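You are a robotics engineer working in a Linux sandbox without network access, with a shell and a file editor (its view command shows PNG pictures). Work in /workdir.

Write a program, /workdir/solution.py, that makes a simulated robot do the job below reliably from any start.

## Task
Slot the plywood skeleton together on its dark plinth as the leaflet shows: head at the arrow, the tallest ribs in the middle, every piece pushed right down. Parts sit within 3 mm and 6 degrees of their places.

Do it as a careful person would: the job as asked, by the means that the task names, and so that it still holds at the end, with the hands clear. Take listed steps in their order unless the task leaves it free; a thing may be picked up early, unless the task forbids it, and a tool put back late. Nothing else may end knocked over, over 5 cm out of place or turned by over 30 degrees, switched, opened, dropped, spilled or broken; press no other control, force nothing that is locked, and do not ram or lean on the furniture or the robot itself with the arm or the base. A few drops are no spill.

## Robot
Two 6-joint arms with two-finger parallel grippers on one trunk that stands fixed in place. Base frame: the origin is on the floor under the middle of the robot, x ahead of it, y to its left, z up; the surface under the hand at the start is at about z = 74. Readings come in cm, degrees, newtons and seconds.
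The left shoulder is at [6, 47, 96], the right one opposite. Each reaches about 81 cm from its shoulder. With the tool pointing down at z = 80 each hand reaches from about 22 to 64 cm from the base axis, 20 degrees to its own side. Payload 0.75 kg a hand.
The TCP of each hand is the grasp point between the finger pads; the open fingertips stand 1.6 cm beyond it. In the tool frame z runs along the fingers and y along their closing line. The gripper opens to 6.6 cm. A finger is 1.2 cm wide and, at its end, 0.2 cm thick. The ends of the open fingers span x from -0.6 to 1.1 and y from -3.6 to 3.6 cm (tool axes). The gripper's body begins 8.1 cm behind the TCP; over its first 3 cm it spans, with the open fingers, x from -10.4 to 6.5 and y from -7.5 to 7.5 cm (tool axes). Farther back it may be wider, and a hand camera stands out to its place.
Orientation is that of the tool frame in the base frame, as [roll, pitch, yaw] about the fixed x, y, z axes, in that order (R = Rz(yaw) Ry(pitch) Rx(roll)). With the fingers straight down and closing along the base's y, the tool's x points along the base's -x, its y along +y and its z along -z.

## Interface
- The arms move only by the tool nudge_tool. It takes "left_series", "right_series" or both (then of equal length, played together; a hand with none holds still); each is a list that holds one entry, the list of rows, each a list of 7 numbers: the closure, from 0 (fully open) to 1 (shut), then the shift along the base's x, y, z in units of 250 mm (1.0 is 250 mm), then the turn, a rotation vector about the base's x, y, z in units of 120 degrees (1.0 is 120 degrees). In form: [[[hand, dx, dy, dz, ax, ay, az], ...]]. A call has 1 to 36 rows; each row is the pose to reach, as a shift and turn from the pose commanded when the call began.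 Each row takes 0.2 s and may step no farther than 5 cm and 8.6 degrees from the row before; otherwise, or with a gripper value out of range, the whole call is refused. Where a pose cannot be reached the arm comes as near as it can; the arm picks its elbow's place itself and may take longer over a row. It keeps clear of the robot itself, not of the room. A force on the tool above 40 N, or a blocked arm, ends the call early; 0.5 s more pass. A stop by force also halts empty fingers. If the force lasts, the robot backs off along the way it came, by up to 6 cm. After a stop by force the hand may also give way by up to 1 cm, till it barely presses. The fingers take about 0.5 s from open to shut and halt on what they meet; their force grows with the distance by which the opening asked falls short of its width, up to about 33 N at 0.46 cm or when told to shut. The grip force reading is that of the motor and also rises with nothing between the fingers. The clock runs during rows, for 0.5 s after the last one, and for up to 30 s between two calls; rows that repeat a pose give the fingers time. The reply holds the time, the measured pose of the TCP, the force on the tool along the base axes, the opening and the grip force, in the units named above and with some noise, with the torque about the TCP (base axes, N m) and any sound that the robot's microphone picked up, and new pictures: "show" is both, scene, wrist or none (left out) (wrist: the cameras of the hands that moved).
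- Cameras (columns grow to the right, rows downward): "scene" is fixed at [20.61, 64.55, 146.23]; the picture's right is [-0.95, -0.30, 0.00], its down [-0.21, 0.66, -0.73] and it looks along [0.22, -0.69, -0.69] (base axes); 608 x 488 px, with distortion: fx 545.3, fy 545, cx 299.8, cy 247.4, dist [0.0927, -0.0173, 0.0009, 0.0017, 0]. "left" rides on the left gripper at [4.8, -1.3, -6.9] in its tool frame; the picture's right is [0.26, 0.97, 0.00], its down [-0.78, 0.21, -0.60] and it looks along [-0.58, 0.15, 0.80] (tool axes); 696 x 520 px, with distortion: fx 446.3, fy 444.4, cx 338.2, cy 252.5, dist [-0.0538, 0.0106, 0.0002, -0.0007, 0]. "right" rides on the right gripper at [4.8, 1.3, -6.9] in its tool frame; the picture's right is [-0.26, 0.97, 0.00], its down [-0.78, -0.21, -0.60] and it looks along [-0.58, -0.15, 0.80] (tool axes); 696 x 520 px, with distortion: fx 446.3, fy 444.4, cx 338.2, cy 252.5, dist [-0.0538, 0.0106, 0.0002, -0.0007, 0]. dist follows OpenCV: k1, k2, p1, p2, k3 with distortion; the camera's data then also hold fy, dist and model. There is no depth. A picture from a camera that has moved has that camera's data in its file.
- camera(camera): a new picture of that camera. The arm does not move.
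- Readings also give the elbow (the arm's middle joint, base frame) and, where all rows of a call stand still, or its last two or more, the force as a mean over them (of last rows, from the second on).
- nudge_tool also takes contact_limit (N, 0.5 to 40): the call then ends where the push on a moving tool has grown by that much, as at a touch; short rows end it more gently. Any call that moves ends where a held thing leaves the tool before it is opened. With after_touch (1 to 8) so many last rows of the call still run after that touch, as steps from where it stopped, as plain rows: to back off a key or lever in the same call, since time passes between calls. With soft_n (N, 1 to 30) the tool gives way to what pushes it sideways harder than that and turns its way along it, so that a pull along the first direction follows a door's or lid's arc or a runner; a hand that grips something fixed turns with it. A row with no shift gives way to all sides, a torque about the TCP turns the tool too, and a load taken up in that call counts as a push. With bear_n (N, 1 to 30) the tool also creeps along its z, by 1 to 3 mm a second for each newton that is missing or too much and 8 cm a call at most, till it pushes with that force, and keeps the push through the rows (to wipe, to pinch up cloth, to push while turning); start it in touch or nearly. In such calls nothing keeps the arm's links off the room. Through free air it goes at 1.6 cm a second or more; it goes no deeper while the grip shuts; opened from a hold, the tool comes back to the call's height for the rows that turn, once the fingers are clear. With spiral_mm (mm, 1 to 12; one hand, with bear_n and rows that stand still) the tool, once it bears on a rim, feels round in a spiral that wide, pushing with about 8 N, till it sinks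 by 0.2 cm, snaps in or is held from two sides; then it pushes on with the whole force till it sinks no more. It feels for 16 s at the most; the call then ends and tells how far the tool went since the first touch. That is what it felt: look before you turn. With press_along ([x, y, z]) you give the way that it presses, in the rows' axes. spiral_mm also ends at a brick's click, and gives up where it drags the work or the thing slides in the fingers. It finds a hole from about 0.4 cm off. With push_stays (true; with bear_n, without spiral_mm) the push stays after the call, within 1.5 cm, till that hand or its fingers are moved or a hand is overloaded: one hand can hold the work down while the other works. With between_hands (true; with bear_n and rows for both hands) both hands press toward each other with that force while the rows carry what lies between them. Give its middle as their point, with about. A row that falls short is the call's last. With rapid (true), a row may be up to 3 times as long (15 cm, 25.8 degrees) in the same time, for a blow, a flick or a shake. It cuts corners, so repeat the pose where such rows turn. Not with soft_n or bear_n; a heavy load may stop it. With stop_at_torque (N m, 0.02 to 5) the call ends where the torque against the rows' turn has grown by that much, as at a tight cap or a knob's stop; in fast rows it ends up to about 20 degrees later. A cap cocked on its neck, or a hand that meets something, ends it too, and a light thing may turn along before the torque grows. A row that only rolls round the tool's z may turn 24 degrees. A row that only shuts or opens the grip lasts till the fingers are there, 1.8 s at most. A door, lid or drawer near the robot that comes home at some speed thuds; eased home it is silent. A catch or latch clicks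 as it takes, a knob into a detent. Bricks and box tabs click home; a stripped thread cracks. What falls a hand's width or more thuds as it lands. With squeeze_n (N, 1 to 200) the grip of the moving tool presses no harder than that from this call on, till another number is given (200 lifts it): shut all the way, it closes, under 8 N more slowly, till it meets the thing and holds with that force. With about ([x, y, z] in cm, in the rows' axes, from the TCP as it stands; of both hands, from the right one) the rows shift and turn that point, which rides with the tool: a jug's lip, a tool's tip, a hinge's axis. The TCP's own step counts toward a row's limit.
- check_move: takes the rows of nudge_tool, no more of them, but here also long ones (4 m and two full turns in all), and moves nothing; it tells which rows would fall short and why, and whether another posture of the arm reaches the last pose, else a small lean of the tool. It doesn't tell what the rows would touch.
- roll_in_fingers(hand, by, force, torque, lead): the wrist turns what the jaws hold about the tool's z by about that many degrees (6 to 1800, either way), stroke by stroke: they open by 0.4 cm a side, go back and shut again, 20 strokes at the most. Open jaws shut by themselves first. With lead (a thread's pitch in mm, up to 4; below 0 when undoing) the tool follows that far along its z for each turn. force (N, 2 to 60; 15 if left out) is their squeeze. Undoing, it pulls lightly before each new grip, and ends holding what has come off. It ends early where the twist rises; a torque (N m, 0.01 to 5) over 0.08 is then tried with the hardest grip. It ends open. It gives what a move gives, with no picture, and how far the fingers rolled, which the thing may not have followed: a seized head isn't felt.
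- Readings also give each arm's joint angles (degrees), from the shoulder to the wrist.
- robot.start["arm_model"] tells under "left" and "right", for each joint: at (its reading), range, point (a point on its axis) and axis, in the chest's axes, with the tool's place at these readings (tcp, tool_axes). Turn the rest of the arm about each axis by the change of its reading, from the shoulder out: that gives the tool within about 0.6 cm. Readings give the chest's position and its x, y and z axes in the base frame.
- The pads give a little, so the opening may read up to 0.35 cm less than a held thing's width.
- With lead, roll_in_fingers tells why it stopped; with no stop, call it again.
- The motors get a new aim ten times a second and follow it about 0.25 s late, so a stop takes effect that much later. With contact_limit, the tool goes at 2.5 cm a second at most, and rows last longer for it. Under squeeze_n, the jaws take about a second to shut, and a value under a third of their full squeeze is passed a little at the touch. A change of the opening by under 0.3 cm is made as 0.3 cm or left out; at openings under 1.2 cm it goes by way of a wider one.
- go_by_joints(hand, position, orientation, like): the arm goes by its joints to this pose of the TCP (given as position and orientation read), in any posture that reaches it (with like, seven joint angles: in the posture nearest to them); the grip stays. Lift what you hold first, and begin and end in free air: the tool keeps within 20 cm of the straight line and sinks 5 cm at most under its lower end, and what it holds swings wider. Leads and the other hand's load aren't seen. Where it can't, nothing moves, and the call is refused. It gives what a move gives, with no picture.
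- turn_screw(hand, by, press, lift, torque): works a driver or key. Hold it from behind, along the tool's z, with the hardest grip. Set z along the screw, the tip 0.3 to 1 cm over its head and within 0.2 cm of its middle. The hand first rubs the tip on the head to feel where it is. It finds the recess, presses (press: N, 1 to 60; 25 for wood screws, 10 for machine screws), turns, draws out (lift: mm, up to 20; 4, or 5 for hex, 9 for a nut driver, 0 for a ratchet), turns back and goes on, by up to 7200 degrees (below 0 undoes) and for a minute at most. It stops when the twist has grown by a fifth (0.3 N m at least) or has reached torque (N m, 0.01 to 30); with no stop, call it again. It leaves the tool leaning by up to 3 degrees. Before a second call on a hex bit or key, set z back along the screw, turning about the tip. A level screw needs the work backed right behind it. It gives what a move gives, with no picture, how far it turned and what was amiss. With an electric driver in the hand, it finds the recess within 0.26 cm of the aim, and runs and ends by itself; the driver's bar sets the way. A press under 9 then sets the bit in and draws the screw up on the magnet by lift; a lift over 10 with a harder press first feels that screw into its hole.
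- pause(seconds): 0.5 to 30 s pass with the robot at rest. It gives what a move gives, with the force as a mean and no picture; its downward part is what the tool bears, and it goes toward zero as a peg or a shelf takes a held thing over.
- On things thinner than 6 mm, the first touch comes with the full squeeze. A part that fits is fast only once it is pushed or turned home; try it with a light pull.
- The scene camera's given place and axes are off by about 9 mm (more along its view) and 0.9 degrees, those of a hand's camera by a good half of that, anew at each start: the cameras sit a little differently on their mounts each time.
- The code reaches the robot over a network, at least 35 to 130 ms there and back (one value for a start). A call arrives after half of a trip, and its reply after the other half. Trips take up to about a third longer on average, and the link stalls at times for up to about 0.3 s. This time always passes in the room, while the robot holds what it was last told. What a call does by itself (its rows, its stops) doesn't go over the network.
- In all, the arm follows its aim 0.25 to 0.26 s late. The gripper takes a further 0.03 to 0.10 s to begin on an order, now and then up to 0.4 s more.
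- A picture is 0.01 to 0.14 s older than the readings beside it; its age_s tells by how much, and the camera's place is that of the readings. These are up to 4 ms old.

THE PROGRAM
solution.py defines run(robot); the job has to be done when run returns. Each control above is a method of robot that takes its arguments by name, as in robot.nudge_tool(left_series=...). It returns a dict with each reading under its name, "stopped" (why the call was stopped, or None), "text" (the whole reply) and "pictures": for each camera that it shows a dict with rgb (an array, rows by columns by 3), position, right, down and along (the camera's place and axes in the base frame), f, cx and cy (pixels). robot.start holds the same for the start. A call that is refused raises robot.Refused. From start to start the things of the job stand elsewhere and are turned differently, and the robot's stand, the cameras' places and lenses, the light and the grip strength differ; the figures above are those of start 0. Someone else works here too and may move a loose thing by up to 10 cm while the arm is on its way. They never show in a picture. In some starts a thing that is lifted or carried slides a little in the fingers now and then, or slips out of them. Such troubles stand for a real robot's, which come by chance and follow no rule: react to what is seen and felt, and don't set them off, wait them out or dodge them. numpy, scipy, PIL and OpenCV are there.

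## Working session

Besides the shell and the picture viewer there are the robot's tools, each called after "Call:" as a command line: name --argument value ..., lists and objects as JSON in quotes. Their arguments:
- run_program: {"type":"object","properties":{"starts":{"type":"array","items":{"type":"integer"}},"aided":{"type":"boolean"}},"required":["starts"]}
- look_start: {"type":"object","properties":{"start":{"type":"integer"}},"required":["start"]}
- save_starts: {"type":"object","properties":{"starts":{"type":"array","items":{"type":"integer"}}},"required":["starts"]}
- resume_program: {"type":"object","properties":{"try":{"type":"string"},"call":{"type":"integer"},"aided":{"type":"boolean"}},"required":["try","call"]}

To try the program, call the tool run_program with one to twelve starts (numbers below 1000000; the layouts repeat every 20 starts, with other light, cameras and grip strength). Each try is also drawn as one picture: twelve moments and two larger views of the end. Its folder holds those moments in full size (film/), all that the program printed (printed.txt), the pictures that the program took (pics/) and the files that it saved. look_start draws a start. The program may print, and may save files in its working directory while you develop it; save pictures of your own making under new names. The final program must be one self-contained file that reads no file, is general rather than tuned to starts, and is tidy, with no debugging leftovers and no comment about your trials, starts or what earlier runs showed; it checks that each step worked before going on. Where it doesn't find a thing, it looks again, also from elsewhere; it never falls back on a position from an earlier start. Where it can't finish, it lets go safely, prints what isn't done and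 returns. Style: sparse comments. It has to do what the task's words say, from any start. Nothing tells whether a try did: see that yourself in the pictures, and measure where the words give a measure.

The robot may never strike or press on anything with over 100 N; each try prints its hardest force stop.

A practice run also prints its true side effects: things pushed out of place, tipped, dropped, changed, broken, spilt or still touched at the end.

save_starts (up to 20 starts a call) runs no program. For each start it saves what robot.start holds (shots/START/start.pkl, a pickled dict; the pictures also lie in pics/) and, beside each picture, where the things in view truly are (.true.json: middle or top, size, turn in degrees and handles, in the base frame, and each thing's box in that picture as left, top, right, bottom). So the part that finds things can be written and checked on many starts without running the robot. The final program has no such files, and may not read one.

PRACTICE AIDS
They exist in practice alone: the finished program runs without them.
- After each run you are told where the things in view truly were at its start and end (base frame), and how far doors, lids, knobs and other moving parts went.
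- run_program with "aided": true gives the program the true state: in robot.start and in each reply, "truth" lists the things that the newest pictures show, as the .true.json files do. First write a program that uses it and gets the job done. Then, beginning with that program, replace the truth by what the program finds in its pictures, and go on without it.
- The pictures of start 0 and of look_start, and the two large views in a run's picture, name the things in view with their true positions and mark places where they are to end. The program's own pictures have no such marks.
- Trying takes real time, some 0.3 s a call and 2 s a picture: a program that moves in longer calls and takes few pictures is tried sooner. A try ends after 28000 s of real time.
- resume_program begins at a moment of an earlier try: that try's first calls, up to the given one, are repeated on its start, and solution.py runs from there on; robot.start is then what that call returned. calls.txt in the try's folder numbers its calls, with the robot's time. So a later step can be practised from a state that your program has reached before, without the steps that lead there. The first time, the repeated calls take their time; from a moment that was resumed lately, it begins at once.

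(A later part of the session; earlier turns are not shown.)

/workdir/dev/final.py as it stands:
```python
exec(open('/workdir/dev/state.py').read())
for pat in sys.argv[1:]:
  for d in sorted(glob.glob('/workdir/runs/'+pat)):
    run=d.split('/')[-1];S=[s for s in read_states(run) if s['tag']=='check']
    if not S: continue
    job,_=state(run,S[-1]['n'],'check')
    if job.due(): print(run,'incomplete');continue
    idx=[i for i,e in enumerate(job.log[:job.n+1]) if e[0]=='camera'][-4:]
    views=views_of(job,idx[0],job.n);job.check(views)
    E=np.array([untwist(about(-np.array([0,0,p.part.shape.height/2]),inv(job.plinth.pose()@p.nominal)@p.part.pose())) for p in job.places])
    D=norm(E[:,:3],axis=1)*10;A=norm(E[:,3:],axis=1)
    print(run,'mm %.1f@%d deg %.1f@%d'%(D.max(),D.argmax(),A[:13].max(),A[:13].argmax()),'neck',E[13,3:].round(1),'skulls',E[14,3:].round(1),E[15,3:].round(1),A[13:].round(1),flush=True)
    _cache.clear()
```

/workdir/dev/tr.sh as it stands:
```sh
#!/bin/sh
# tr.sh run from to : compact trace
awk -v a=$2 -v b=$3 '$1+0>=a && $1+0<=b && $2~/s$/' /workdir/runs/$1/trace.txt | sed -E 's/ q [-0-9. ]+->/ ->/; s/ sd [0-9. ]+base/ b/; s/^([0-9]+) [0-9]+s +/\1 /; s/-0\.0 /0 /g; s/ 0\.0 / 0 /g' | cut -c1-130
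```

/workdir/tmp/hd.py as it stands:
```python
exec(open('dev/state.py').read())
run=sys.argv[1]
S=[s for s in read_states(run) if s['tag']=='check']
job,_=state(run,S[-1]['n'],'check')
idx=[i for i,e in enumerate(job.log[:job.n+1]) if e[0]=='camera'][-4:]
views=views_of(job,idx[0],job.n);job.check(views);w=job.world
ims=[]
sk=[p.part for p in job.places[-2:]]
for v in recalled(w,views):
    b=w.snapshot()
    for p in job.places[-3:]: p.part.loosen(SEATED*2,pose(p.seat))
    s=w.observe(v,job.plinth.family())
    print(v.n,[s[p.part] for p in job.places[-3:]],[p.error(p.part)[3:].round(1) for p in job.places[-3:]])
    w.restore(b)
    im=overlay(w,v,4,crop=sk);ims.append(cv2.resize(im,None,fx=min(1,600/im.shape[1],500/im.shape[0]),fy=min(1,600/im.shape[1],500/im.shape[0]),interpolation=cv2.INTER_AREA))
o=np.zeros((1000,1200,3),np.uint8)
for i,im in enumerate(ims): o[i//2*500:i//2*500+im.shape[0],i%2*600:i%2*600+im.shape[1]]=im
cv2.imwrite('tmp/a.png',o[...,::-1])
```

```bash
cd /workdir; python dev/final.py '050*'; dev/tr.sh 050_start135 258 335 | grep -v " mv"
```

```text
050_start134 mm 1.3@13 deg 0.5@12 neck [-3.   0.4  0.5] skulls [-0.5 -5.2  0.3] [-1.2 -5.7 -0.3] [3.1 5.3 5.8]
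050_start135 mm 1.4@14 deg 0.8@12 neck [-2.7 -0.1  0.5] skulls [ 0.1 -5.1  0.4] [-0.2 -5.4  0.2] [2.7 5.2 5.4]
050_start136 mm 1.1@14 deg 0.7@9 neck [-2.6 -0.2 -0.4] skulls [ 0.1 -5.3 -0.2] [-0.4 -5.6 -0.5] [2.7 5.3 5.6]
050_start137 mm 1.3@15 deg 0.4@4 neck [-1.6 -0.4  2.5] skulls [ 0.5 -3.9  2.3] [ 0.3 -2.9 -1.1] [3.  4.6 3.1]
050_start138 mm 0.9@15 deg 1.1@7 neck [-2.6 -0.1  0.4] skulls [ 0.  -5.4  0.2] [ 0.1 -5.4  0.1] [2.7 5.4 5.4]
050_start139 mm 1.5@15 deg 0.6@12 neck [-3.  -0.7  0.2] skulls [ 1.2 -5.5  0.3] [ 1.1 -5.4  0.3] [3.1 5.6 5.5]
050_start140 mm 1.0@15 deg 1.0@12 neck [-2.5 -0.8 -0.1] skulls [ 0.8 -5.1  0.3] [-1.5 -6.2 -0.5] [2.6 5.2 6.5]
259 see l 988988998 err 0.2 -0.1 -0.3 |0.1 0.1 -0.7 b 47.54 -8.53 -93.9
259 PICK short rib L w1.4(0.0,6.4)t40 c1.2
261 see l 99---8
266 gap 1.30 0.5 0 0.4 |0 0.3 -0.0
266 PUT plinth -5.0 0.0
268 PRINT Trouble: the left arm was stopped in row 8 (left hand): the held thing left the tool; the commanded pose is now the meas
268 STOW
269 PRINT Trouble while putting back: the short rib slipped out of the fingers.
269 STOCK
292 CHECK faults [] worst 0.6 0.4 0.2 |0.3 0.1 0.7 at [7 6 0 2 3 3]
308 names views 17 unnamed []
308 racks ['nts+', 'DCs+Dt'] [np.float64(0.9852941176470589), np.float64(0.9852941176470589)]
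308 STOW
308 PICK short rib R w1.4(0.0,6.4)t15 c1.4
310 see r 89-999
315 gap 1.30 0.1 0 -0.8 |0 0.1 -0.0
315 PUT plinth -5.0 0.0
317 vantage yaw -90 dip 28 dist 29 of 13
318 see r 9----9-9-9 err -0.6 -0.4 40.7 |-0.2 0.3 -0.3 b 47.56 -8.53 -93.8
319 see l 98-9---8-7 err -0.7 -0.3 40.6 |-0.3 0.3 -0.2 b 47.57 -8.53 -93.9
321 see r 9--9-8-9-8 err 0.6 0.3 33.2 |0.0 -0.1 -0.1 b 47.57 -8.54 -93.9
322 see l 98-9---8-9 err 0.5 0.3 33.2 |0.0 -0.2 0 b 47.57 -8.53 -93.9
324 see r 99-968-9-7 err -0.2 -0.4 16.1 |0.0 0.1 -0.2 b 47.56 -8.48 -93.8
325 see l 98-9---6-8 err -0.2 -0.1 15.9 |-0.2 0 0.1 b 47.58 -8.51 -93.9
327 see r 99-9-8-9-8 err 0.2 -0.1 1.8 |0.3 -0.2 0 b 47.59 -8.50 -93.7
328 see l 98-9-7-7-8 err 0.2 0.4 1.4 |0.4 0 0.4 b 47.56 -8.56 -93.9
332 see l 98-8-7-8-8 err 0.3 0 -0.1 |0.0 0 -0.7 b 47.58 -8.52 -93.9
332 PICK shortest rib R w0.6(-1.5,3.6)t25 c1.8
```

```bash
cd /workdir; python tmp/hd.py 050_start140; python tmp/hd.py 050_start134;
```

```text
625 [np.float64(0.8208955223880597), np.float64(0.9071428571428571), np.float64(0.90625)] [array([-2.3, -1.2, -0.3]), array([ 1. , -5. ,  0.5]), array([ 0.4, -5.5, -0.8])]
627 [None, None, None] [array([-2.5, -0.8, -0.1]), array([ 0.8, -5.2,  0.4]), array([-1.5, -6.3, -0.5])]
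630 [np.float64(0.9777777777777777), np.float64(0.990909090909091), np.float64(0.9076923076923077)] [array([-2.4, -0.6,  0.1]), array([ 0.6, -5.3,  0.2]), array([-0. , -5.5,  0. ])]
632 [None, None, None] [array([-2.5, -0.8, -0.1]), array([ 0.8, -5.1,  0.3]), array([-1.5, -6.2, -0.5])]
674 [np.float64(0.9322033898305084), np.float64(0.9398496240601504), np.float64(0.9016393442622951)] [array([-3.1,  0.4,  0.8]), array([-0.4, -5.2,  0.2]), array([-0.9, -5.6, -0.4])]
676 [None, None, None] [array([-3. ,  0.4,  0.5]), array([-0.5, -5.2,  0.3]), array([-1.2, -5.7, -0.3])]
679 [np.float64(0.8695652173913043), np.float64(0.9152542372881356), np.float64(0.9264705882352942)] [array([-2.9,  0.4,  0.5]), array([-0.5, -5.3,  0.2]), array([-1.1, -5.5,  0. ])]
681 [None, None, None] [array([-3. ,  0.4,  0.5]), array([-0.5, -5.2,  0.3]), array([-1.2, -5.7, -0.3])]
```

Call:
run_program --starts '[141,142,143,144,145,151,152]'

```text
start 141: the program ran to its end; ended at 1043 s after 670 calls; force stops 0; side effects: none; picture: runs/051_start141/film.png
truly, at the start (base frame, cm): dark plinth middle [42.8, -9.0, 74.7], turned -87.0 degrees; pair of legs middle [27.5, -5.7, 78.0], turned -92.0 degrees; pair of legs middle [28.4, -13.0, 78.0], turned -90.0 degrees; backbone middle [53.8, -4.4, 77.0], turned -95.0 degrees; shortest rib middle [28.0, 12.3, 78.0], turned -92.0 degrees; short rib middle [28.3, -27.4, 78.9], turned -90.0 degrees; tall rib middle [27.7, 1.5, 79.8], turned -92.0 degrees; tallest rib middle [28.2, 19.5, 80.7], turned -92.0 degrees; tallest rib middle [28.4, -20.2, 80.7], turned -90.0 degrees; tall rib middle [28.3, -31.0, 79.8], turned -90.0 degrees; short rib middle [27.8, 5.1, 78.9], turned -92.0 degrees; shortest rib middle [27.6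, -2.1, 78.0], turned -92.0 degrees; tail bone middle [28.1, 15.9, 76.5], turned -92.0 degrees; skull half middle [27.9, 8.7, 76.3], turned -2.0 degrees; skull half middle [28.3, -34.6, 76.3], turned 0.0 degrees; short slotted holder middle [28.4, -23.8, 74.7], turned -90.0 degrees
truly, at the end (base frame, cm): dark plinth middle [42.8, -9.0, 74.7], turned -87.0 degrees; pair of legs middle [42.3, 0.0, 78.0], turned -87.0 degrees; pair of legs middle [43.2, -18.0, 78.0], turned -87.0 degrees; backbone middle [42.8, -10.2, 80.8], turned -87.0 degrees; shortest rib middle [43.1, -16.0, 81.5], turned 93.0 degrees; short rib middle [43.0, -14.0, 82.4], turned -87.0 degrees; tall rib middle [42.9, -12.0, 83.3], turned -87.0 degrees; tallest rib middle [42.7, -8.0, 84.2], turned -87.0 degrees; tallest rib middle [42.8, -10.0, 84.2], turned -87.0 degrees; tall rib middle [42.6, -6.0, 83.3], turned -88.0 degrees; shortest rib middle [42.4, -2.0, 81.5], turned 93.0 degrees; tail bone middle [43.3, -20.6, 81.2], turned -87.0 degrees; tail bone middle [43.4, -23.0, 80.2], turned -87.0 degrees; neck crosspiece middle [42.1, 4.4, 82.6], turned -85.0 degrees; skull half middle [40.7, 5.5, 83.3], turned -85.0 degrees; skull half middle [43.5, 5.7, 83.3], turned -87.0 degrees
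670 The skeleton is complete.
real 1042 cpu 180 p1 p1 b1 A1 A1 B1 B1 C1 C1 D1 D1 D1 t1 t2 t1 n1 n1 s1 s1 s1

start 142: the program ran to its end; ended at 1212 s after 764 calls; force stops 0; side effects: none; picture: runs/051_start142/film.png
truly, at the start (base frame, cm): dark plinth middle [51.9, -4.1, 74.7], turned -89.0 degrees; pair of legs middle [36.8, -6.5, 78.0], turned -90.0 degrees; pair of legs middle [37.6, -12.2, 78.0], turned -86.0 degrees; backbone middle [63.2, -8.5, 77.0], turned -83.0 degrees; shortest rib middle [36.8, 11.5, 78.0], turned -90.0 degrees; short rib middle [38.6, -26.6, 78.9], turned -86.0 degrees; tall rib middle [36.8, 0.7, 79.8], turned -90.0 degrees; tallest rib middle [36.8, 18.7, 80.7], turned -90.0 degrees; tallest rib middle [38.1, -19.4, 80.7], turned -86.0 degrees; tall rib middle [38.9, -30.2, 79.8], turned -86.0 degrees; short rib middle [36.8, 4.3, 78.9], turned -90.0 degrees; shortest rib middle [36.8, -2.9, 78.0], turned -90.0 degrees; tail bone middle [36.8, 15.1, 76.5], turned -90.0 degrees; tail bone middle [38.4, -23.0, 76.5], turned -86.0 degrees; neck crosspiece middle [37.9, -15.8, 75.9], turned -86.0 degrees; skull half middle [36.7, 7.9, 76.3], turned 0.0 degrees
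truly, at the end (base frame, cm): dark plinth middle [51.9, -4.1, 74.7], turned -89.0 degrees; pair of legs middle [51.7, 4.9, 78.0], turned -89.0 degrees; pair of legs middle [52.1, -13.1, 78.0], turned -89.0 degrees; backbone middle [52.0, -5.3, 80.8], turned -89.0 degrees; shortest rib middle [51.8, 2.9, 81.5], turned -89.0 degrees; short rib middle [51.8, 0.9, 82.4], turned -89.0 degrees; tall rib middle [52.0, -7.1, 83.3], turned -89.0 degrees; tallest rib middle [51.9, -3.1, 84.2], turned -87.0 degrees; tallest rib middle [51.9, -5.1, 84.2], turned -89.0 degrees; tall rib middle [51.9, -1.1, 83.3], turned -86.0 degrees; short rib middle [52.0, -9.1, 82.4], turned -89.0 degrees; shortest rib middle [52.1, -11.1, 81.5], turned -89.0 degrees; tail bone middle [52.2, -15.7, 81.2], turned -89.0 degrees; tail bone middle [52.2, -18.1, 80.2], turned -89.0 degrees; neck crosspiece middle [51.6, 9.3, 82.6], turned -89.0 degrees; skull half middle [50.2, 10.5, 83.3], turned -89.0 degrees
657 Trouble: the skull half or its place does not show where it should.
764 The skeleton is complete.
real 1167 cpu 197 p1 p1 b1 A1 A1 B1 B1 C1 C1 D1 D1 t'1 t1 t1 n1 n1 s1 s1 s0 s1 s1

start 143: the program ran to its end; ended at 1065 s after 672 calls; force stops 0; side effects: none; picture: runs/051_start143/film.png
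truly, at the start (base frame, cm): dark plinth middle [41.6, 5.8, 74.7], turned -87.0 degrees; pair of legs middle [28.4, 14.2, 78.0], turned -88.0 degrees; pair of legs middle [26.5, -3.1, 78.0], turned -90.0 degrees; backbone middle [58.0, 7.8, 77.0], turned -99.0 degrees; shortest rib middle [27.7, 32.2, 78.0], turned -88.0 degrees; short rib middle [26.4, -17.5, 78.9], turned -90.0 degrees; tall rib middle [28.1, 21.4, 79.8], turned -88.0 degrees; tallest rib middle [27.4, 39.4, 80.7], turned -88.0 degrees; tallest rib middle [26.4, -10.3, 80.7], turned -90.0 degrees; tall rib middle [26.4, -21.1, 79.8], turned -90.0 degrees; short rib middle [28.0, 25.0, 78.9], turned -88.0 degrees; shortest rib middle [28.3, 17.8, 78.0], turned -88.0 degrees; tail bone middle [27.6, 35.8, 76.5], turned -88.0 degrees; tail bone middle [26.4, -13.9, 76.5], turned -90.0 degrees; neck crosspiece middle [26.5, -6.7, 75.9], turned -90.0 degrees; skull half middle [27.8, 28.6, 76.3], turned 2.0 degrees
truly, at the end (base frame, cm): dark plinth middle [41.6, 5.8, 74.7], turned -87.0 degrees; pair of legs middle [41.0, 14.8, 78.0], turned -87.0 degrees; pair of legs middle [42.1, -3.1, 78.0], turned -87.0 degrees; backbone middle [41.7, 4.6, 80.8], turned -87.0 degrees; shortest rib middle [42.0, -1.1, 81.5], turned 94.0 degrees; short rib middle [41.9, 0.8, 82.4], turned -87.0 degrees; tall rib middle [41.4, 8.9, 83.3], turned -87.0 degrees; tallest rib middle [41.5, 6.9, 84.2], turned -87.0 degrees; tallest rib middle [41.6, 4.8, 84.2], turned -87.0 degrees; tall rib middle [41.8, 2.8, 83.3], turned -87.0 degrees; short rib middle [41.3, 10.8, 82.4], turned -87.0 degrees; shortest rib middle [41.2, 12.8, 81.5], turned 93.0 degrees; tail bone middle [42.3, -5.8, 81.2], turned -87.0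 degrees; tail bone middle [42.4, -8.1, 80.2], turned -87.0 degrees; neck crosspiece middle [40.8, 19.2, 82.6], turned -85.0 degrees; skull half middle [39.3, 20.3, 83.3], turned -85.0 degrees
672 The skeleton is complete.
real 1068 cpu 182 p1 p1 b1 A1 A1 B1 B1 C1 C1 D1 D1 t1 t1 t1 n1 s1 s1 s1 s1

start 144: the program ran to its end; ended at 1046 s after 666 calls; force stops 0; side effects: none; picture: runs/051_start144/film.png
truly, at the start (base frame, cm): dark plinth middle [48.8, 11.8, 74.7], turned -94.0 degrees; pair of legs middle [34.0, 19.0, 78.0], turned -92.0 degrees; pair of legs middle [33.5, 2.7, 78.0], turned -87.0 degrees; backbone middle [58.8, 7.8, 77.0], turned -90.0 degrees; shortest rib middle [34.6, 36.9, 78.0], turned -92.0 degrees; short rib middle [34.3, -11.7, 78.9], turned -87.0 degrees; tall rib middle [34.2, 26.1, 79.8], turned -92.0 degrees; tallest rib middle [34.9, 44.1, 80.7], turned -92.0 degrees; tallest rib middle [33.9, -4.5, 80.7], turned -87.0 degrees; tall rib middle [34.6, -15.3, 79.8], turned -87.0 degrees; short rib middle [34.4, 29.7, 78.9], turned -92.0 degrees; shortest rib middle [34.1, 22.6, 78.0], turned -92.0 degrees; tail bone middle [34.8, 40.5, 76.5], turned -92.0 degrees; tail bone middle [34.1, -8.1, 76.5], turned -87.0 degrees; neck crosspiece middle [33.7, -0.9, 75.9], turned -87.0 degrees; skull half middle [34.4, 33.3, 76.3], turned -2.0 degrees
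truly, at the end (base frame, cm): dark plinth middle [48.8, 11.8, 74.7], turned -94.0 degrees; pair of legs middle [49.4, 20.8, 78.0], turned -94.0 degrees; pair of legs middle [48.1, 2.9, 78.0], turned -94.0 degrees; backbone middle [48.7, 10.6, 80.8], turned -94.0 degrees; shortest rib middle [48.3, 4.9, 81.5], turned -94.0 degrees; short rib middle [48.4, 6.9, 82.4], turned -94.0 degrees; tall rib middle [49.0, 14.9, 83.3], turned -95.0 degrees; tallest rib middle [48.9, 12.9, 84.2], turned -94.0 degrees; tallest rib middle [48.7, 10.9, 84.2], turned -94.0 degrees; tall rib middle [48.6, 8.8, 83.3], turned -94.0 degrees; short rib middle [49.2, 16.8, 82.4], turned -94.0 degrees; shortest rib middle [49.3, 18.8, 81.5], turned -94.0 degrees; tail bone middle [48.0, 0.3, 81.2], turned -94.0 degrees; tail bone middle [47.8, -2.1, 80.2], turned -94.0 degrees; neck crosspiece middle [49.8, 25.2, 82.6], turned -94.0 degrees; skull half middle [48.5, 26.5, 83.3], turned -94.0 degrees
666 The skeleton is complete.
real 1055 cpu 175 p1 p2 b1 A1 A1 B1 B1 C1 C1 D1 D1 D1 t1 t1 t1 n1 s1 s1 s1

start 145: the program ran to its end; ended at 1040 s after 659 calls; force stops 0; side effects: none; picture: runs/051_start145/film.png
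truly, at the start (base frame, cm): dark plinth middle [43.5, -4.3, 74.7], turned -87.0 degrees; pair of legs middle [44.1, 11.9, 78.0], turned -70.0 degrees; pair of legs middle [28.4, -6.4, 78.0], turned -95.0 degrees; backbone middle [55.5, -0.1, 77.0], turned -88.0 degrees; shortest rib middle [37.9, 28.8, 78.0], turned -70.0 degrees; short rib middle [27.1, -20.8, 78.9], turned -95.0 degrees; tall rib middle [41.6, 18.7, 79.8], turned -70.0 degrees; tallest rib middle [35.5, 35.6, 80.7], turned -70.0 degrees; tallest rib middle [27.8, -13.6, 80.7], turned -95.0 degrees; tall rib middle [26.8, -24.4, 79.8], turned -95.0 degrees; short rib middle [40.4, 22.1, 78.9], turned -70.0 degrees; shortest rib middle [42.8, 15.3, 78.0], turned -70.0 degrees; tail bone middle [36.7, 32.2, 76.5], turned -70.0 degrees; tail bone middle [27.4, -17.2, 76.5], turned -95.0 degrees; neck crosspiece middle [28.1, -10.0, 75.9], turned -95.0 degrees; skull half middle [39.1, 25.4, 76.3], turned 20.0 degrees
truly, at the end (base frame, cm): dark plinth middle [43.5, -4.3, 74.7], turned -87.0 degrees; pair of legs middle [43.1, 4.7, 78.0], turned -87.0 degrees; pair of legs middle [43.9, -13.3, 78.0], turned -87.0 degrees; backbone middle [43.6, -5.5, 80.8], turned -88.0 degrees; shortest rib middle [43.2, 2.7, 81.5], turned -88.0 degrees; short rib middle [43.7, -9.3, 82.4], turned -88.0 degrees; tall rib middle [43.4, -1.4, 83.3], turned -88.0 degrees; tallest rib middle [43.5, -3.4, 84.2], turned -88.0 degrees; tallest rib middle [43.6, -5.3, 84.2], turned -88.0 degrees; tall rib middle [43.7, -7.3, 83.3], turned -88.0 degrees; short rib middle [43.3, 0.6, 82.4], turned -88.0 degrees; shortest rib middle [43.8, -11.3, 81.5], turned 92.0 degrees; tail bone middle [44.0, -15.9, 81.2],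 turned -88.0 degrees; tail bone middle [44.1, -18.3, 80.2], turned -87.0 degrees; neck crosspiece middle [43.0, 9.0, 82.6], turned -88.0 degrees; skull half middle [44.3, 10.3, 83.3], turned -88.0 degrees
659 The skeleton is complete.
real 1026 cpu 177 p1 p1 b1 A1 A1 B1 B1 C1 C1 D1 D1 D1 t1 t1 t1 n1 n1 s1 s1 s1

start 151: the program ran to its end; ended at 1075 s after 688 calls; force stops 0; side effects: none; picture: runs/051_start151/film.png
truly, at the start (base frame, cm): dark plinth middle [48.1, -12.0, 74.7], turned -82.0 degrees; pair of legs middle [32.9, -5.4, 78.0], turned -89.0 degrees; pair of legs middle [34.7, -12.2, 78.0], turned -98.0 degrees; backbone middle [59.8, -4.4, 77.0], turned -82.0 degrees; shortest rib middle [32.5, 12.6, 78.0], turned -89.0 degrees; short rib middle [32.7, -26.5, 78.9], turned -98.0 degrees; tall rib middle [32.7, 1.8, 79.8], turned -89.0 degrees; tallest rib middle [32.4, 19.7, 80.7], turned -89.0 degrees; tallest rib middle [33.7, -19.3, 80.7], turned -98.0 degrees; tall rib middle [32.2, -30.0, 79.8], turned -98.0 degrees; short rib middle [32.6, 5.4, 78.9], turned -89.0 degrees; shortest rib middle [32.8, -1.8, 78.0], turned -89.0 degrees; tail bone middle [32.4, 16.2, 76.5], turned -89.0 degrees; tail bone middle [33.2, -22.9, 76.5], turned -98.0 degrees; neck crosspiece middle [34.2, -15.8, 75.9], turned -98.0 degrees; skull half middle [32.5, 9.0, 76.3], turned 1.0 degrees
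truly, at the end (base frame, cm): dark plinth middle [48.1, -12.0, 74.7], turned -82.0 degrees; pair of legs middle [49.4, -20.9, 78.0], turned -82.0 degrees; pair of legs middle [46.8, -3.0, 78.0], turned -82.0 degrees; backbone middle [48.2, -13.1, 80.8], turned -82.0 degrees; shortest rib middle [47.1, -5.0, 81.5], turned -82.0 degrees; short rib middle [48.8, -16.9, 82.4], turned -82.0 degrees; tall rib middle [47.6, -9.0, 83.3], turned -82.0 degrees; tallest rib middle [47.9, -11.0, 84.2], turned -82.0 degrees; tallest rib middle [48.2, -12.9, 84.2], turned -82.0 degrees; tall rib middle [48.5, -14.9, 83.3], turned -82.0 degrees; short rib middle [47.4, -7.0, 82.4], turned -82.0 degrees; shortest rib middle [49.0, -18.9, 81.5], turned -82.0 degrees; tail bone middle [49.7, -23.4, 81.2], turned -82.0 degrees; tail bone middle [50.0, -25.8, 80.2], turned -82.0 degrees; neck crosspiece middle [46.2, 1.3, 82.6], turned -82.0 degrees; skull half middle [44.6, 2.3, 83.3], turned -82.0 degrees
688 The skeleton is complete.
real 1068 cpu 185 p1 p2 b1 A1 A1 B1 B1 C1 C1 D1 D1 D1 t1 t1 t1 n1 n1 s1 s1 s1

start 152: the program ran to its end; ended at 1115 s after 680 calls; force stops 0; side effects: none; picture: runs/051_start152/film.png
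truly, at the start (base frame, cm): dark plinth middle [42.1, 0.5, 74.7], turned -83.0 degrees; pair of legs middle [28.2, 0.8, 78.0], turned -91.0 degrees; pair of legs middle [27.1, -8.2, 78.0], turned -89.0 degrees; backbone middle [55.0, 3.6, 77.0], turned -85.0 degrees; shortest rib middle [28.7, 18.8, 78.0], turned -91.0 degrees; short rib middle [27.3, -22.6, 78.9], turned -89.0 degrees; tall rib middle [28.4, 8.0, 79.8], turned -91.0 degrees; tallest rib middle [28.9, 26.0, 80.7], turned -91.0 degrees; tallest rib middle [27.2, -15.4, 80.7], turned -89.0 degrees; tall rib middle [27.3, -26.2, 79.8], turned -89.0 degrees; short rib middle [28.5, 11.6, 78.9], turned -91.0 degrees; shortest rib middle [28.3, 4.4, 78.0], turned -91.0 degrees; tail bone middle [28.8, 22.4, 76.5], turned -91.0 degrees; tail bone middle [27.2, -19.0, 76.5], turned -89.0 degrees; neck crosspiece middle [27.2, -11.8, 75.9], turned -89.0 degrees; skull half middle [28.5, 15.2, 76.3], turned -1.0 degrees
truly, at the end (base frame, cm): dark plinth middle [42.1, 0.5, 74.7], turned -83.0 degrees; pair of legs middle [41.0, 9.4, 78.0], turned -83.0 degrees; pair of legs middle [43.2, -8.4, 78.0], turned -83.0 degrees; backbone middle [42.3, -0.7, 80.8], turned -83.0 degrees; shortest rib middle [41.3, 7.5, 81.5], turned 97.0 degrees; short rib middle [42.7, -4.5, 82.4], turned -83.0 degrees; tall rib middle [41.8, 3.5, 83.3], turned -83.0 degrees; tallest rib middle [42.0, 1.5, 84.2], turned -83.0 degrees; tallest rib middle [42.2, -0.5, 84.2], turned -83.0 degrees; tall rib middle [42.5, -2.4, 83.3], turned -83.0 degrees; short rib middle [41.5, 5.5, 82.4], turned -83.0 degrees; shortest rib middle [42.9, -6.4, 81.5], turned 97.0 degrees; tail bone middle [43.5, -11.0, 81.2], turned -83.0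 degrees; tail bone middle [43.8, -13.4, 80.2], turned -83.0 degrees; neck crosspiece middle [40.5, 13.8, 82.6], turned -81.0 degrees; skull half middle [41.7, 15.2, 83.3], turned -81.0 degrees
680 The skeleton is complete.
real 1107 cpu 188 p2 p1 b1 A1 A1 B1 B1 C1 C1 D1 D1 D1 t1 t1 t1 n1 n1 s1 s1 s1
```

```bash
cd /workdir; python dev/final.py '051*'; dev/tr.sh 051_start142 645 700 | grep -v " mv"; grep -n "CHECK\|PICK skull\|PRINT" runs/051_start143/trace.txt
```

```text
051_start141 mm 1.0@15 deg 1.0@12 neck [-1.2  0.3  2.5] skulls [ 0.8 -3.5  2.5] [ 1.6 -2.2  0.5] [2.7 4.4 2.8]
051_start142 mm 1.0@11 deg 2.7@3 neck [-2.8 -0.1  0.2] skulls [ 0.  -5.4  0. ] [-0.4 -5.6 -0.4] [2.8 5.4 5.6]
051_start143 mm 1.1@15 deg 0.9@8 neck [-1.4 -0.6  2. ] skulls [ 0.5 -4.   2.1] [ 0.2 -4.2  0.4] [2.5 4.6 4.3]
051_start144 mm 1.0@15 deg 0.5@9 neck [-2.7 -0.1  0.3] skulls [ 0.1 -5.4  0.1] [ 0.1 -5.5  0.1] [2.7 5.4 5.5]
051_start145 mm 0.7@15 deg 0.9@12 neck [-3.1 -0.9 -0.1] skulls [ 1.  -5.5 -0. ] [ 1.2 -5.6 -0.1] [3.2 5.6 5.8]
051_start151 mm 0.8@15 deg 0.7@3 neck [-2.9  0.2  0.3] skulls [ 0.2 -5.2  0.2] [ 0.6 -5.   0.8] [2.9 5.3 5.1]
051_start152 mm 1.1@1 deg 1.3@1 neck [-1.6 -0.2  2.1] skulls [ 0.1 -2.7 -0.4] [ 1.7 -3.9  2.5] [2.7 2.7 4.9]
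646 gap 0.48 2.6 0 1.7 |0.0 0.1 0.0
646 PUT plinth -13.4 1.4
649 vantage yaw 70 dip 28 dist 28 of 8
650 see l 97-8----------X88 err -0.1 -0.4 38.7 |0.1 0.5 0.4 sunk 0.8 b 52.24 -4.06 -88.6
651 see r -8-999999--8--X98 err 0.4 -0.1 37.8 |0.0 0 0.3 sunk 0.5 b 52.25 -4.05 -88.5
652 vantage yaw 10 dip 28 dist 28 of 8
653 see l 97-8----------X88 err 0.4 -0.3 36.1 |-0.1 0.2 0.3 sunk 0.6 b 52.23 -4.04 -88.6
654 see r 98-898898--8--X98 err 0.5 -0.1 36.2 |-0.1 -0.1 0.4 sunk 0.8 b 52.23 -4.05 -88.6
655 vantage yaw 10 dip 28 dist 28 of 8
656 see l 98-9----------X88 err 0.3 -0.2 36.0 |-0.2 -0.1 0.3 sunk 0.7 b 52.24 -4.07 -88.5
657 see r 98-988998--9--X98 err 0.4 -0.2 36.0 |-0.1 -0.1 0.3 sunk 0.9 b 52.24 -4.05 -88.5
657 PRINT Trouble: the skull half or its place does not show where it should.
657 STOW
658 PUT rack 1.2 -5.4
661 vantage yaw 96 dip 42 dist 28 of 16
662 see l 89 err -2.6 -1.2 23.7 |-9.8 0.4 -0.1 b 37.05 6.18 -0.1
663 see r 98 err -2.1 -1.2 22.8 |-9.8 0.3 -0.1 b 37.10 6.18 0.0
665 see l 89 err -1.0 -2.0 13.7 |-9.7 0.3 -0.2 b 37.10 6.18 -0.0
666 see r 99 err -0.8 -2.0 13.2 |-9.7 0.2 0 b 37.09 6.16 -0.0
670 see l 79 err -0.2 0.4 8.9 |-11.0 -0.1 0.1 b 37.11 6.17 -0.1
671 see r 99 err 0.5 0.4 8.2 |-10.9 -0.3 0 b 37.08 6.19 -0.0
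673 see l 89 err -1.2 0 0.8 |-0.4 0.1 -0.1 b 37.08 6.21 0.0
674 see r 98 err -0.6 0.1 -0.3 |-0.3 0.6 0.1 b 37.08 6.24 -0.1
678 see r 98 err -0.4 -0.1 -0.4 |0.8 0.6 0.7 b 37.10 6.23 -0.1
678 STOCK
370:520 813s PICK skull half L w0.6(-1.3,2.0)t5 c0.6
394:552 858s PICK skull half R w0.6(-1.3,2.0)t0 c0.3
413:578 900s PICK skull half L w0.6(-1.3,2.0)t5 c0.6
442:623 984s CHECK faults [] worst 0.4 0.4 0.8 |3.9 7.0 0.7 at [ 9 14 15 15 15 15]
443:623 984s PICK skull half L w0.6(-0.3,2.7)t15 c1.5
476:671 1058s CHECK faults [] worst 0.9 0.5 0.3 |1.4 4.0 2.1 at [15 10 11 13 14 14]
478:672 1065s PRINT The skeleton is complete.
```

```bash
cd /workdir; cat src/c_view.py src/d_world.py
```

```text
# ---------------------------------------------------------------- pictures

class View:
    """A picture without distortion, with its colour classes and edges."""

    def __init__(self, picture):
        self.focal, self.centre = np.array([picture['f'], picture['fy']]), np.array([picture['cx'], picture['cy']])
        self.size = np.array(picture['rgb'].shape[1::-1])
        K = np.r_[np.c_[np.diag(self.focal), self.centre], [[0, 0, 1]]]
        self.rays = np.linalg.inv(K)
        maps = cv2.initUndistortRectifyMap(K, np.array(picture['dist'], float), None, K, tuple(self.size), cv2.CV_32FC1)
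        self.rgb = cv2.remap(picture['rgb'], *maps, cv2.INTER_CUBIC, borderMode=cv2.BORDER_REPLICATE)
        self.image = cv2.GaussianBlur(self.rgb.astype(np.float32), (0, 0), 0.7)
        soft = cv2.GaussianBlur(self.image, (0, 0), 0.8)
        r, g, b = cv2.split(np.log(soft + 2))
        red, yellow, value = r - g, g - b, soft.max(2)
        lit, glare = ramp(value, 14, 26), ramp(value, 130, 170)
        self.colours = {
            'wood': ramp(yellow + 0.08 * glare, 0.26, 0.36) * ramp(red, -0.04, 0.06) * ramp(red, 0.48, 0.38) * lit,
            'brown': ramp(red, 0.1, 0.17) * ramp(yellow - red, 0.18, 0.08) * lit,
            'grey': ramp(abs(red), 0.17, 0.1) * ramp(abs(yellow), 0.24, 0.16) * ramp(value, 140, 110),
            'black': ramp(value, 60, 40),
            'white': ramp(abs(red), 0.2, 0.14) * ramp(value, 120, 150)}
        self.colours = {name: shade.astype(np.float16) for name, shade in self.colours.items()}
        self.levels = {}

    def pixels(self, C):
        return C[..., :2] / np.maximum(C[..., 2:], 0.3) * self.focal + self.centre

    def at(self, array, u):
        x, y = np.moveaxis(np.clip(np.round(u), 0, self.size - 1).astype(int), -1, 0)
        return array[y, x].astype(np.float32) if array.dtype == np.float16 else array[y, x]

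    def inside(self, u, margin=5):
        return ((u > margin) & (u < self.size - 1 - margin)).all(-1)

    def render(self, items):
        """Draws (shape, pose in the camera) pairs into maps of nearness, face and item."""
        self.near = np.zeros(self.size[::-1], np.float32)
        self.face = np.zeros(self.size[::-1], np.int16)
        owners = [-1]
        for item, (shape, M) in enumerate(items):
            eye = inv(M)[:3, 3]
            for corners, normal in shape.faces:
                distance = normal @ (corners[0] - eye)
                if distance < -1e-3 and self.fill(apply(M, corners), M[:3, :3] @ normal / distance, len(owners)):
                    owners.append(item)
        self.item = np.array(owners, np.int8)[self.face]

    def fill(self, C, plane, number):
        if C[:, 2].min() < 1:
            kept = []
            for a, b in zip(C, np.roll(C, -1, 0)):
                kept += [a] if a[2] >= 1 else []
                kept += [a + (b - a) * (1 - a[2]) / (b[2] - a[2])] if (a[2] >= 1) != (b[2] >= 1) else []
            if not kept:
                return False
            C = np.array(kept)
        u = self.pixels(C)
        (x0, y0), (x1, y1) = np.maximum(u.min(0), 0).astype(int), np.minimum(u.max(0) + 2, self.size).astype(int)
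        if x1 <= x0 or y1 <= y0:
            return False
        mask = np.zeros((y1 - y0, x1 - x0), np.uint8)
        cv2.fillPoly(mask, [np.round((u - (x0, y0)) * 16).astype(np.int32)], 1, shift=4)
        a = (plane @ self.rays).astype(np.float32)
        near = a[0] * np.arange(x0, x1, dtype=np.float32) + (a[1] * np.arange(y0, y1, dtype=np.float32)[:, None] + a[2])
        near = np.minimum(near, np.float32(1 / C[:, 2].min()))
        mask = (mask > 0) & (near > self.near[y0:y1, x0:x1])
        np.copyto(self.near[y0:y1, x0:x1], near, where=mask)
        np.copyto(self.face[y0:y1, x0:x1], number, where=mask)
        return True

    def samples(self, shape, M, item, step=4, real=True):
        """Points on the drawn item's visible edges, with the edges' normals in the picture, pointing off it."""
        E, eye = shape.edges, inv(M)[:3, 3]
        facing = (((eye - E[:, 0])[:, None] * E[:, 2:]).sum(2) > 0).any(1)
        ends = apply(M, E[:, :2])
        length = norm(np.diff(self.pixels(ends), axis=1)[:, 0], axis=1)
        count = np.where(facing, np.clip(length / step, 1, 90), 0).astype(int)
        e = np.repeat(np.arange(len(E)), count)
        t = (np.arange(count.sum()) - np.repeat(np.cumsum(count) - count, count) + 0.5) / count[e]
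        along = E[e, 1] - E[e, 0]
        P = E[e, 0] + t[:, None] * along
        C = apply(M, P)
        u = self.pixels(C)
        tangent = self.pixels(C + 1e-3 * along @ M[:3, :3].T) - u
        N = tangent[:, ::-1] * (-1, 1) / (norm(tangent, axis=1)[:, None] + 1e-12)
        N[self.at(self.item, u - 2 * N) != item] *= -1
        far, inner, outer, beyond = (self.at(self.face, u + k * N) for k in (-3.2, -1.6, 1.6, 3.2))
        seen = np.min([self.at(self.near, u + k * N) for k in (-1, 0, 1)], 0) * (C[:, 2] - 0.25) < 1
        seen &= self.at(self.near, u + 3.2 * N) * (C[:, 2] - 1.5) < 1
        seen &= (C[:, 2] > 2) & self.inside(u) & (length[e] * np.minimum(t, 1 - t) > 1.8)
        seen &= (inner != outer) & (far == inner) & (outer == beyond) & (self.at(self.item, u - 2 * N) == item)
        if shape.colour != 'wood' and real:
            seen &= np.max([self.at(self.colours['wood'], u + k * N) for k in (-2, 2)], 0) < 0.6
        bare = self.at(self.item, u + 2 * N) != item
        return P[seen], N[seen], bare[seen]

    def motion(self, P, M):
        """Pixels of the points, and how they move with a twist of the thing."""
        C = apply(M, P)
        G = np.zeros((len(P), 2, 3))
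        G[:, 0, 0], G[:, 1, 1], G[:, :, 2] = 1, 1, -C[:, :2] / C[:, 2:]
        G = G * self.focal[:, None] / C[:, 2, None, None] @ M[:3, :3]
        return self.pixels(C), np.concatenate([G, np.cross(P[:, None], G) * RAD], 2)

    def edges(self, u, N, reach):
        """Offset along N of the nearest clear edge, and its weight."""
        k = np.arange(-reach - 2, reach + 3)
        profile = 0
        for aside in (-1, 0, 1):
            X = ((u + aside * N[:, ::-1] * (1, -1))[:, None] + k[:, None] * N[:, None]).astype(np.float32)
            profile = profile + cv2.remap(self.image, X[..., 0], X[..., 1], cv2.INTER_LINEAR,
                                          borderMode=cv2.BORDER_REPLICATE) / 3
        slope = norm(profile[:, 2:] - profile[:, :-2], axis=2) / 2
        middle, k = slope[:, 1:-1], k[2:-2]
        peaks = np.where((middle >= slope[:, :-2]) & (middle >= slope[:, 2:]), np.minimum(middle, 8), 0)
        best = (peaks * np.exp(-(k / reach) ** 2)).argmax(1)
        a, b, c = (slope[np.arange(len(u)), best + i] for i in range(3))
        found = k[best] + np.clip(0.5 * (a - c) / np.minimum(a - 2 * b + c, -1e-6), -0.6, 0.6)
        return found, ramp(b, 1.5, 5) * (peaks.max(1) > 0)

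    def level(self, scale):
        """Edge strength in eight directions, in cells of `scale` pixels."""
        if scale not in self.levels:
            if scale == 1:
                root = 8 * np.sqrt(cv2.GaussianBlur(self.image, (0, 0), 0.8) + 8)
                gx, gy = cv2.Sobel(root, -1, 1, 0) / 8, cv2.Sobel(root, -1, 0, 1) / 8
                xx, xy, yy = ((a * b).sum(2) for a, b in ((gx, gx), (gx, gy), (gy, gy)))
                maps = []
                for a in np.arange(8) * np.pi / 8:
                    c, s = np.float32(np.cos(a)), np.float32(np.sin(a))
                    across = np.maximum(c * c * xx + 2 * c * s * xy + s * s * yy, 0)
                    strength = np.maximum(np.sqrt(across) - 1.5 * np.sqrt(np.maximum(xx + yy - across, 0)) - 0.3, 0)
                    maps.append(strength / (strength + 1.5))
            else:
                maps = [cv2.dilate(np.float32(m), np.ones((3, 3)))[::2, ::2] for m in self.level(scale // 2)]
                maps = [cv2.blur(m, (3, 3)) for m in maps]
            self.levels[scale] = np.array(maps, np.float16)
        return self.levels[scale]

    def search(self, colour, P, N, bare, M, spread):
        """The twist within the spread (a covariance) that lays the edge points best on edges of that colour."""
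        random = np.random.default_rng(0)
        pick = random.permutation(len(P))[:220]
        N, bare = N[pick], bare[pick]
        u, G = self.motion(P[pick], M)
        root = np.linalg.cholesky(spread)
        G = (G @ root).astype(np.float32)
        way = np.round(np.arctan2(N[:, 1], N[:, 0]) / np.pi * 8).astype(int) % 8
        elite, width = np.zeros((1, 6)), 1.3
        blur = np.sqrt((G ** 2).sum((1, 2)).mean())
        while blur * width > 0.7:
            scale = int(2 ** np.clip(np.round(np.log2(blur * width / 5)), 0, 3))
            z = np.r_[elite, elite[np.arange(700) % len(elite)] + width * random.standard_normal((700, 6))]
            v = u + (z @ G.reshape(-1, 6).T).reshape(len(z), -1, 2)
            x, y = np.moveaxis(np.clip(np.round(v), 0, self.size - 1).astype(int) // scale, -1, 0)
            within, without = (self.at(self.colours[colour], v + k * N) for k in (-1.5 - scale, 1.5 + scale))
            score = self.level(scale)[way, y, x] * (0.25 + 0.75 * within) + 0.3 * bare * (within - without)
            score = (score * self.inside(v, 0)).mean(1) - 0.003 * (z ** 2).sum(1)
            elite, width = z[np.argsort(-score)[:14]], width * 0.55
        return root @ elite[0]

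    def plan(self, array, camera, x, y, z):
        """The array's values at the base frame's points, and where they show past the robot."""
        C = apply(inv(camera), np.stack(np.broadcast_arrays(x, y, z), -1))
        u = self.pixels(C)
        return self.at(array, u), self.inside(u) & (C[..., 2] > 3) & self.at(self.free, u)


# ---------------------------------------------------------------- what is known

class Body:
    """A thing whose pose is known, relative to its parent, up to a twist in the filter's state."""

    def __init__(self, world, name, shape=None):
        self.world, self.name, self.shape = world, name, shape
        self.slot = world.allot(np.zeros(6))
        self.parent, self.base = None, np.eye(4)

    def local(self):
        return self.base @ twist(self.world.x[self.slot])

    def pose(self):
        return self.parent.pose() @ self.local() if self.parent else self.local()

    def jacobian(self):
        J = self.parent.jacobian() if self.parent else np.zeros((6, len(self.world.x)))
        J[:, self.slot] += adjoint(self.pose())
        return J

    def attach(self, parent, local, sigma, frame=np.eye(4)):
        world = self.world
        self.parent, self.base = parent, local
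        world.x[self.slot] = world.P[self.slot] = world.P[:, self.slot] = 0
        self.loosen(sigma, frame)
        return self

    def loosen(self, sigma, frame=np.eye(4)):
        A = adjoint(frame) * sigma
        self.world.P[self.slot, self.slot] += A @ A.T

    def offset(self, forebear):
        return np.eye(4) if self is forebear else self.parent.offset(forebear) @ self.local()

    def root(self):
        return self.parent.root() if isinstance(self.parent, Body) and self.parent.shape else self

    def family(self):
        return [self] + [kin for body in self.world.bodies if body.parent is self for kin in body.family()]


def without_swell(G, weight, bare):
    """The weighted rows, less what a blur that swells or shrinks the outline could explain."""
    rim = weight * bare
    return G * weight[:, None] - np.outer(rim, rim @ G) / (rim.sum() + 1 / 0.2 ** 2)


class World:
    def __init__(self, robot):
        self.robot, self.reply = robot, robot.start
        self.x, self.P = np.zeros(0), np.zeros((0, 0))
        self.table = Body(self, 'table').attach(None, shift(z=74), (0, 0, 0.5, 0.05, 0.05, 0))
        self.arms = [Arm(self, 'left'), Arm(self, 'right')]
        self.bodies = []

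    def allot(self, sigma):
        n = len(self.x)
        self.x, self.P = np.r_[self.x, 0 * sigma], np.pad(self.P, (0, len(sigma)))
        self.P[n:, n:] = np.diag(np.square(sigma))
        return slice(n, len(self.x))

    def add(self, name, shape):
        self.bodies.append(Body(self, name, shape))
        return self.bodies[-1]

    def known(self):
        return [body for body in self.bodies if body.parent and body.root().parent]

    def other(self, arm):
        return self.arms[arm is self.arms[0]]

    def snapshot(self):
        return self.x.copy(), self.P.copy(), [(body.parent, body.base) for body in self.bodies]

    def restore(self, snapshot):
        self.x, self.P = snapshot[0].copy(), snapshot[1].copy()
        for body, link in zip(self.bodies, snapshot[2]):
            body.parent, body.base = link

    def read(self, reply):
        self.reply = reply
        for arm in self.arms:
            arm.read(reply)

    def look(self, arm, picture=None):
        view = View(picture or self.robot.camera(camera=arm.side)['pictures'][arm.side])
        view.arm, view.reply, arm.view = arm, self.reply, view
        arm.mount_found = arm.mount_found or self.find_mount(view)
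        self.draw(view, [])
        view.free = cv2.erode(np.uint8(view.item < 0), np.ones((13, 13))) > 0
        return view

    def draw(self, view, bodies):
        to_camera = inv(view.arm.camera.pose())
        items = [(body.shape, body.pose()) for body in bodies]
        items += view.arm.pieces() + self.other(view.arm).pieces()
        view.render([(shape, to_camera @ T) for shape, T in items])

    def relative(self, body, other):
        """How the state moves the body against the other one, along the body's axes."""
        return adjoint(inv(body.pose())) @ (body.jacobian() - other.jacobian())

    def observe(self, view, bodies, least=0.5):
        """Fits the bodies one after another; gives for each the share of its edges that were found."""
        scene, drawn, shares = self.known(), None, {}

        def samples(body):
            nonlocal drawn
            to_camera = inv(view.arm.camera.pose())
            middles = np.array([apply(to_camera @ b.pose(), b.shape.points[::9]).mean(0) for b in scene])
            middles = view.pixels(middles) * (middles[:, 2:] > 3)
            outline = view.pixels(apply(to_camera @ body.pose(), body.shape.points))
            if drawn and drawn[2] is not body:
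                drawn = drawn[0], outline, body
            if not drawn or abs(np.r_[middles - drawn[0], (outline - drawn[1])[view.inside(drawn[1])]]).max() > 1.2:
                self.draw(view, scene)
                drawn = middles, outline, body
            return view.samples(body.shape, to_camera @ body.pose(), scene.index(body))

        for body in bodies:
            shares[body] = self.track(view, body, body.shape.colour, samples, least)
        return shares

    def evidence(self, view, body, shape, local=np.eye(4)):
        """How many of the shape's edge points show and how many are missing, if it stood there in the body's place."""
        to_camera = inv(view.arm.camera.pose())
        items = [(shape, body.pose() @ local)] + [(b.shape, b.pose()) for b in self.known() if b is not body]
        items = [(shape, to_camera @ T) for shape, T in items + view.arm.pieces() + self.other(view.arm).pieces()]
        view.render(items)
        P, N, _ = view.samples(*items[0], 0)
        if not len(P):
            return np.zeros(2)
        found, weight = view.edges(view.pixels(apply(items[0][1], P)), N, 2)
        return np.bincount((abs(found) > 1.2) | (weight < 0.3), minlength=2)

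    def track(self, view, body, colour, samples, least):
        """One update of the filter. Gives None if too little shows, and 0 if it does not fit."""
        camera, start = view.arm.camera, self.x.copy()
        P, N, bare = samples(body)
        if len(P) < 14:
            return None
        H = self.relative(body, camera)
        spread = H @ self.P @ H.T + 1e-8 * np.eye(6)
        guess = view.search(colour, P, N, bare, inv(camera.pose()) @ body.pose(), spread)
        self.x = start + self.P @ H.T @ np.linalg.solve(spread, guess)
        wide = norm(view.motion(P, inv(camera.pose()) @ body.pose())[1] @ guess, axis=1).max() > 8
        for reach in (8, 5, 3, 2) if wide else (4, 2):
            P, N, bare = samples(body)
            if len(P) < 14:
                self.x = start
                return None
            u, G = view.motion(P, inv(camera.pose()) @ body.pose())
            G = (G * N[..., None]).sum(1)
            found, weight = view.edges(u, N, reach)
            if colour in ('wood', 'black'):
                weight = weight * view.at(view.colours[colour], u + (found[:, None] - 2.5) * N)
            H = self.relative(body, camera)
            spread, done, step = H @ self.P @ H.T, H @ (self.x - start), np.zeros(6)
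            for width in np.geomspace(reach * 0.7, max(0.6, reach / 5), 5):
                w = weight / (1 + ((found - G @ step) / width) ** 2) ** 2 / 0.3 ** 2 / max(1, len(P) / 40)
                weighted = without_swell(G, w, bare).T
                information = weighted @ G
                gain = np.linalg.inv(np.eye(6) + information @ spread)
                pull = gain @ (weighted @ found + information @ done)
                step = spread @ pull - done
            self.x = start + self.P @ H.T @ pull
        share = np.mean((abs(found - G @ step) < 0.9) & (weight > 0.3))
        surprise = pull @ spread @ pull
        if share < min(least + 0.008 * surprise, 0.9) or surprise > 40:
            self.x = start
            return 0.0
        self.P -= self.P @ H.T @ gain @ information @ H @ self.P
        self.P = (self.P + self.P.T) / 2
        return share

    def find_mount(self, view):
        """Finds the camera's place on its hand from the outline of the fingers."""
        arm = view.arm

        def samples(_):
            M, P, N = inv(arm.camera.local()), [], []
            for side, shape in zip((1, -1), arm.fingers):
                apart = np.array([0, side * arm.gap / 2, 0])
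                middle = view.pixels(apply(M, apart + (-0.1, 0.3 * side, -1.2)))
                for (a, b), count in zip(shape.rim + apart, (30, 8, 30)):
                    ua, ub = view.pixels(apply(M, [a, b]))
                    normal = (ub - ua)[::-1] * (1, -1) / norm(ub - ua)
                    P += list(np.linspace(a, b, count + 4)[2:-2])
                    N += [normal * np.sign(normal @ (ua - middle))] * count
            P, N = np.array(P), np.array(N)
            shown = view.inside(view.pixels(apply(M, P)), 8)
            return P[shown], N[shown], np.ones(shown.sum(), bool)

        return self.track(view, arm, 'black', samples, 0.45)
```

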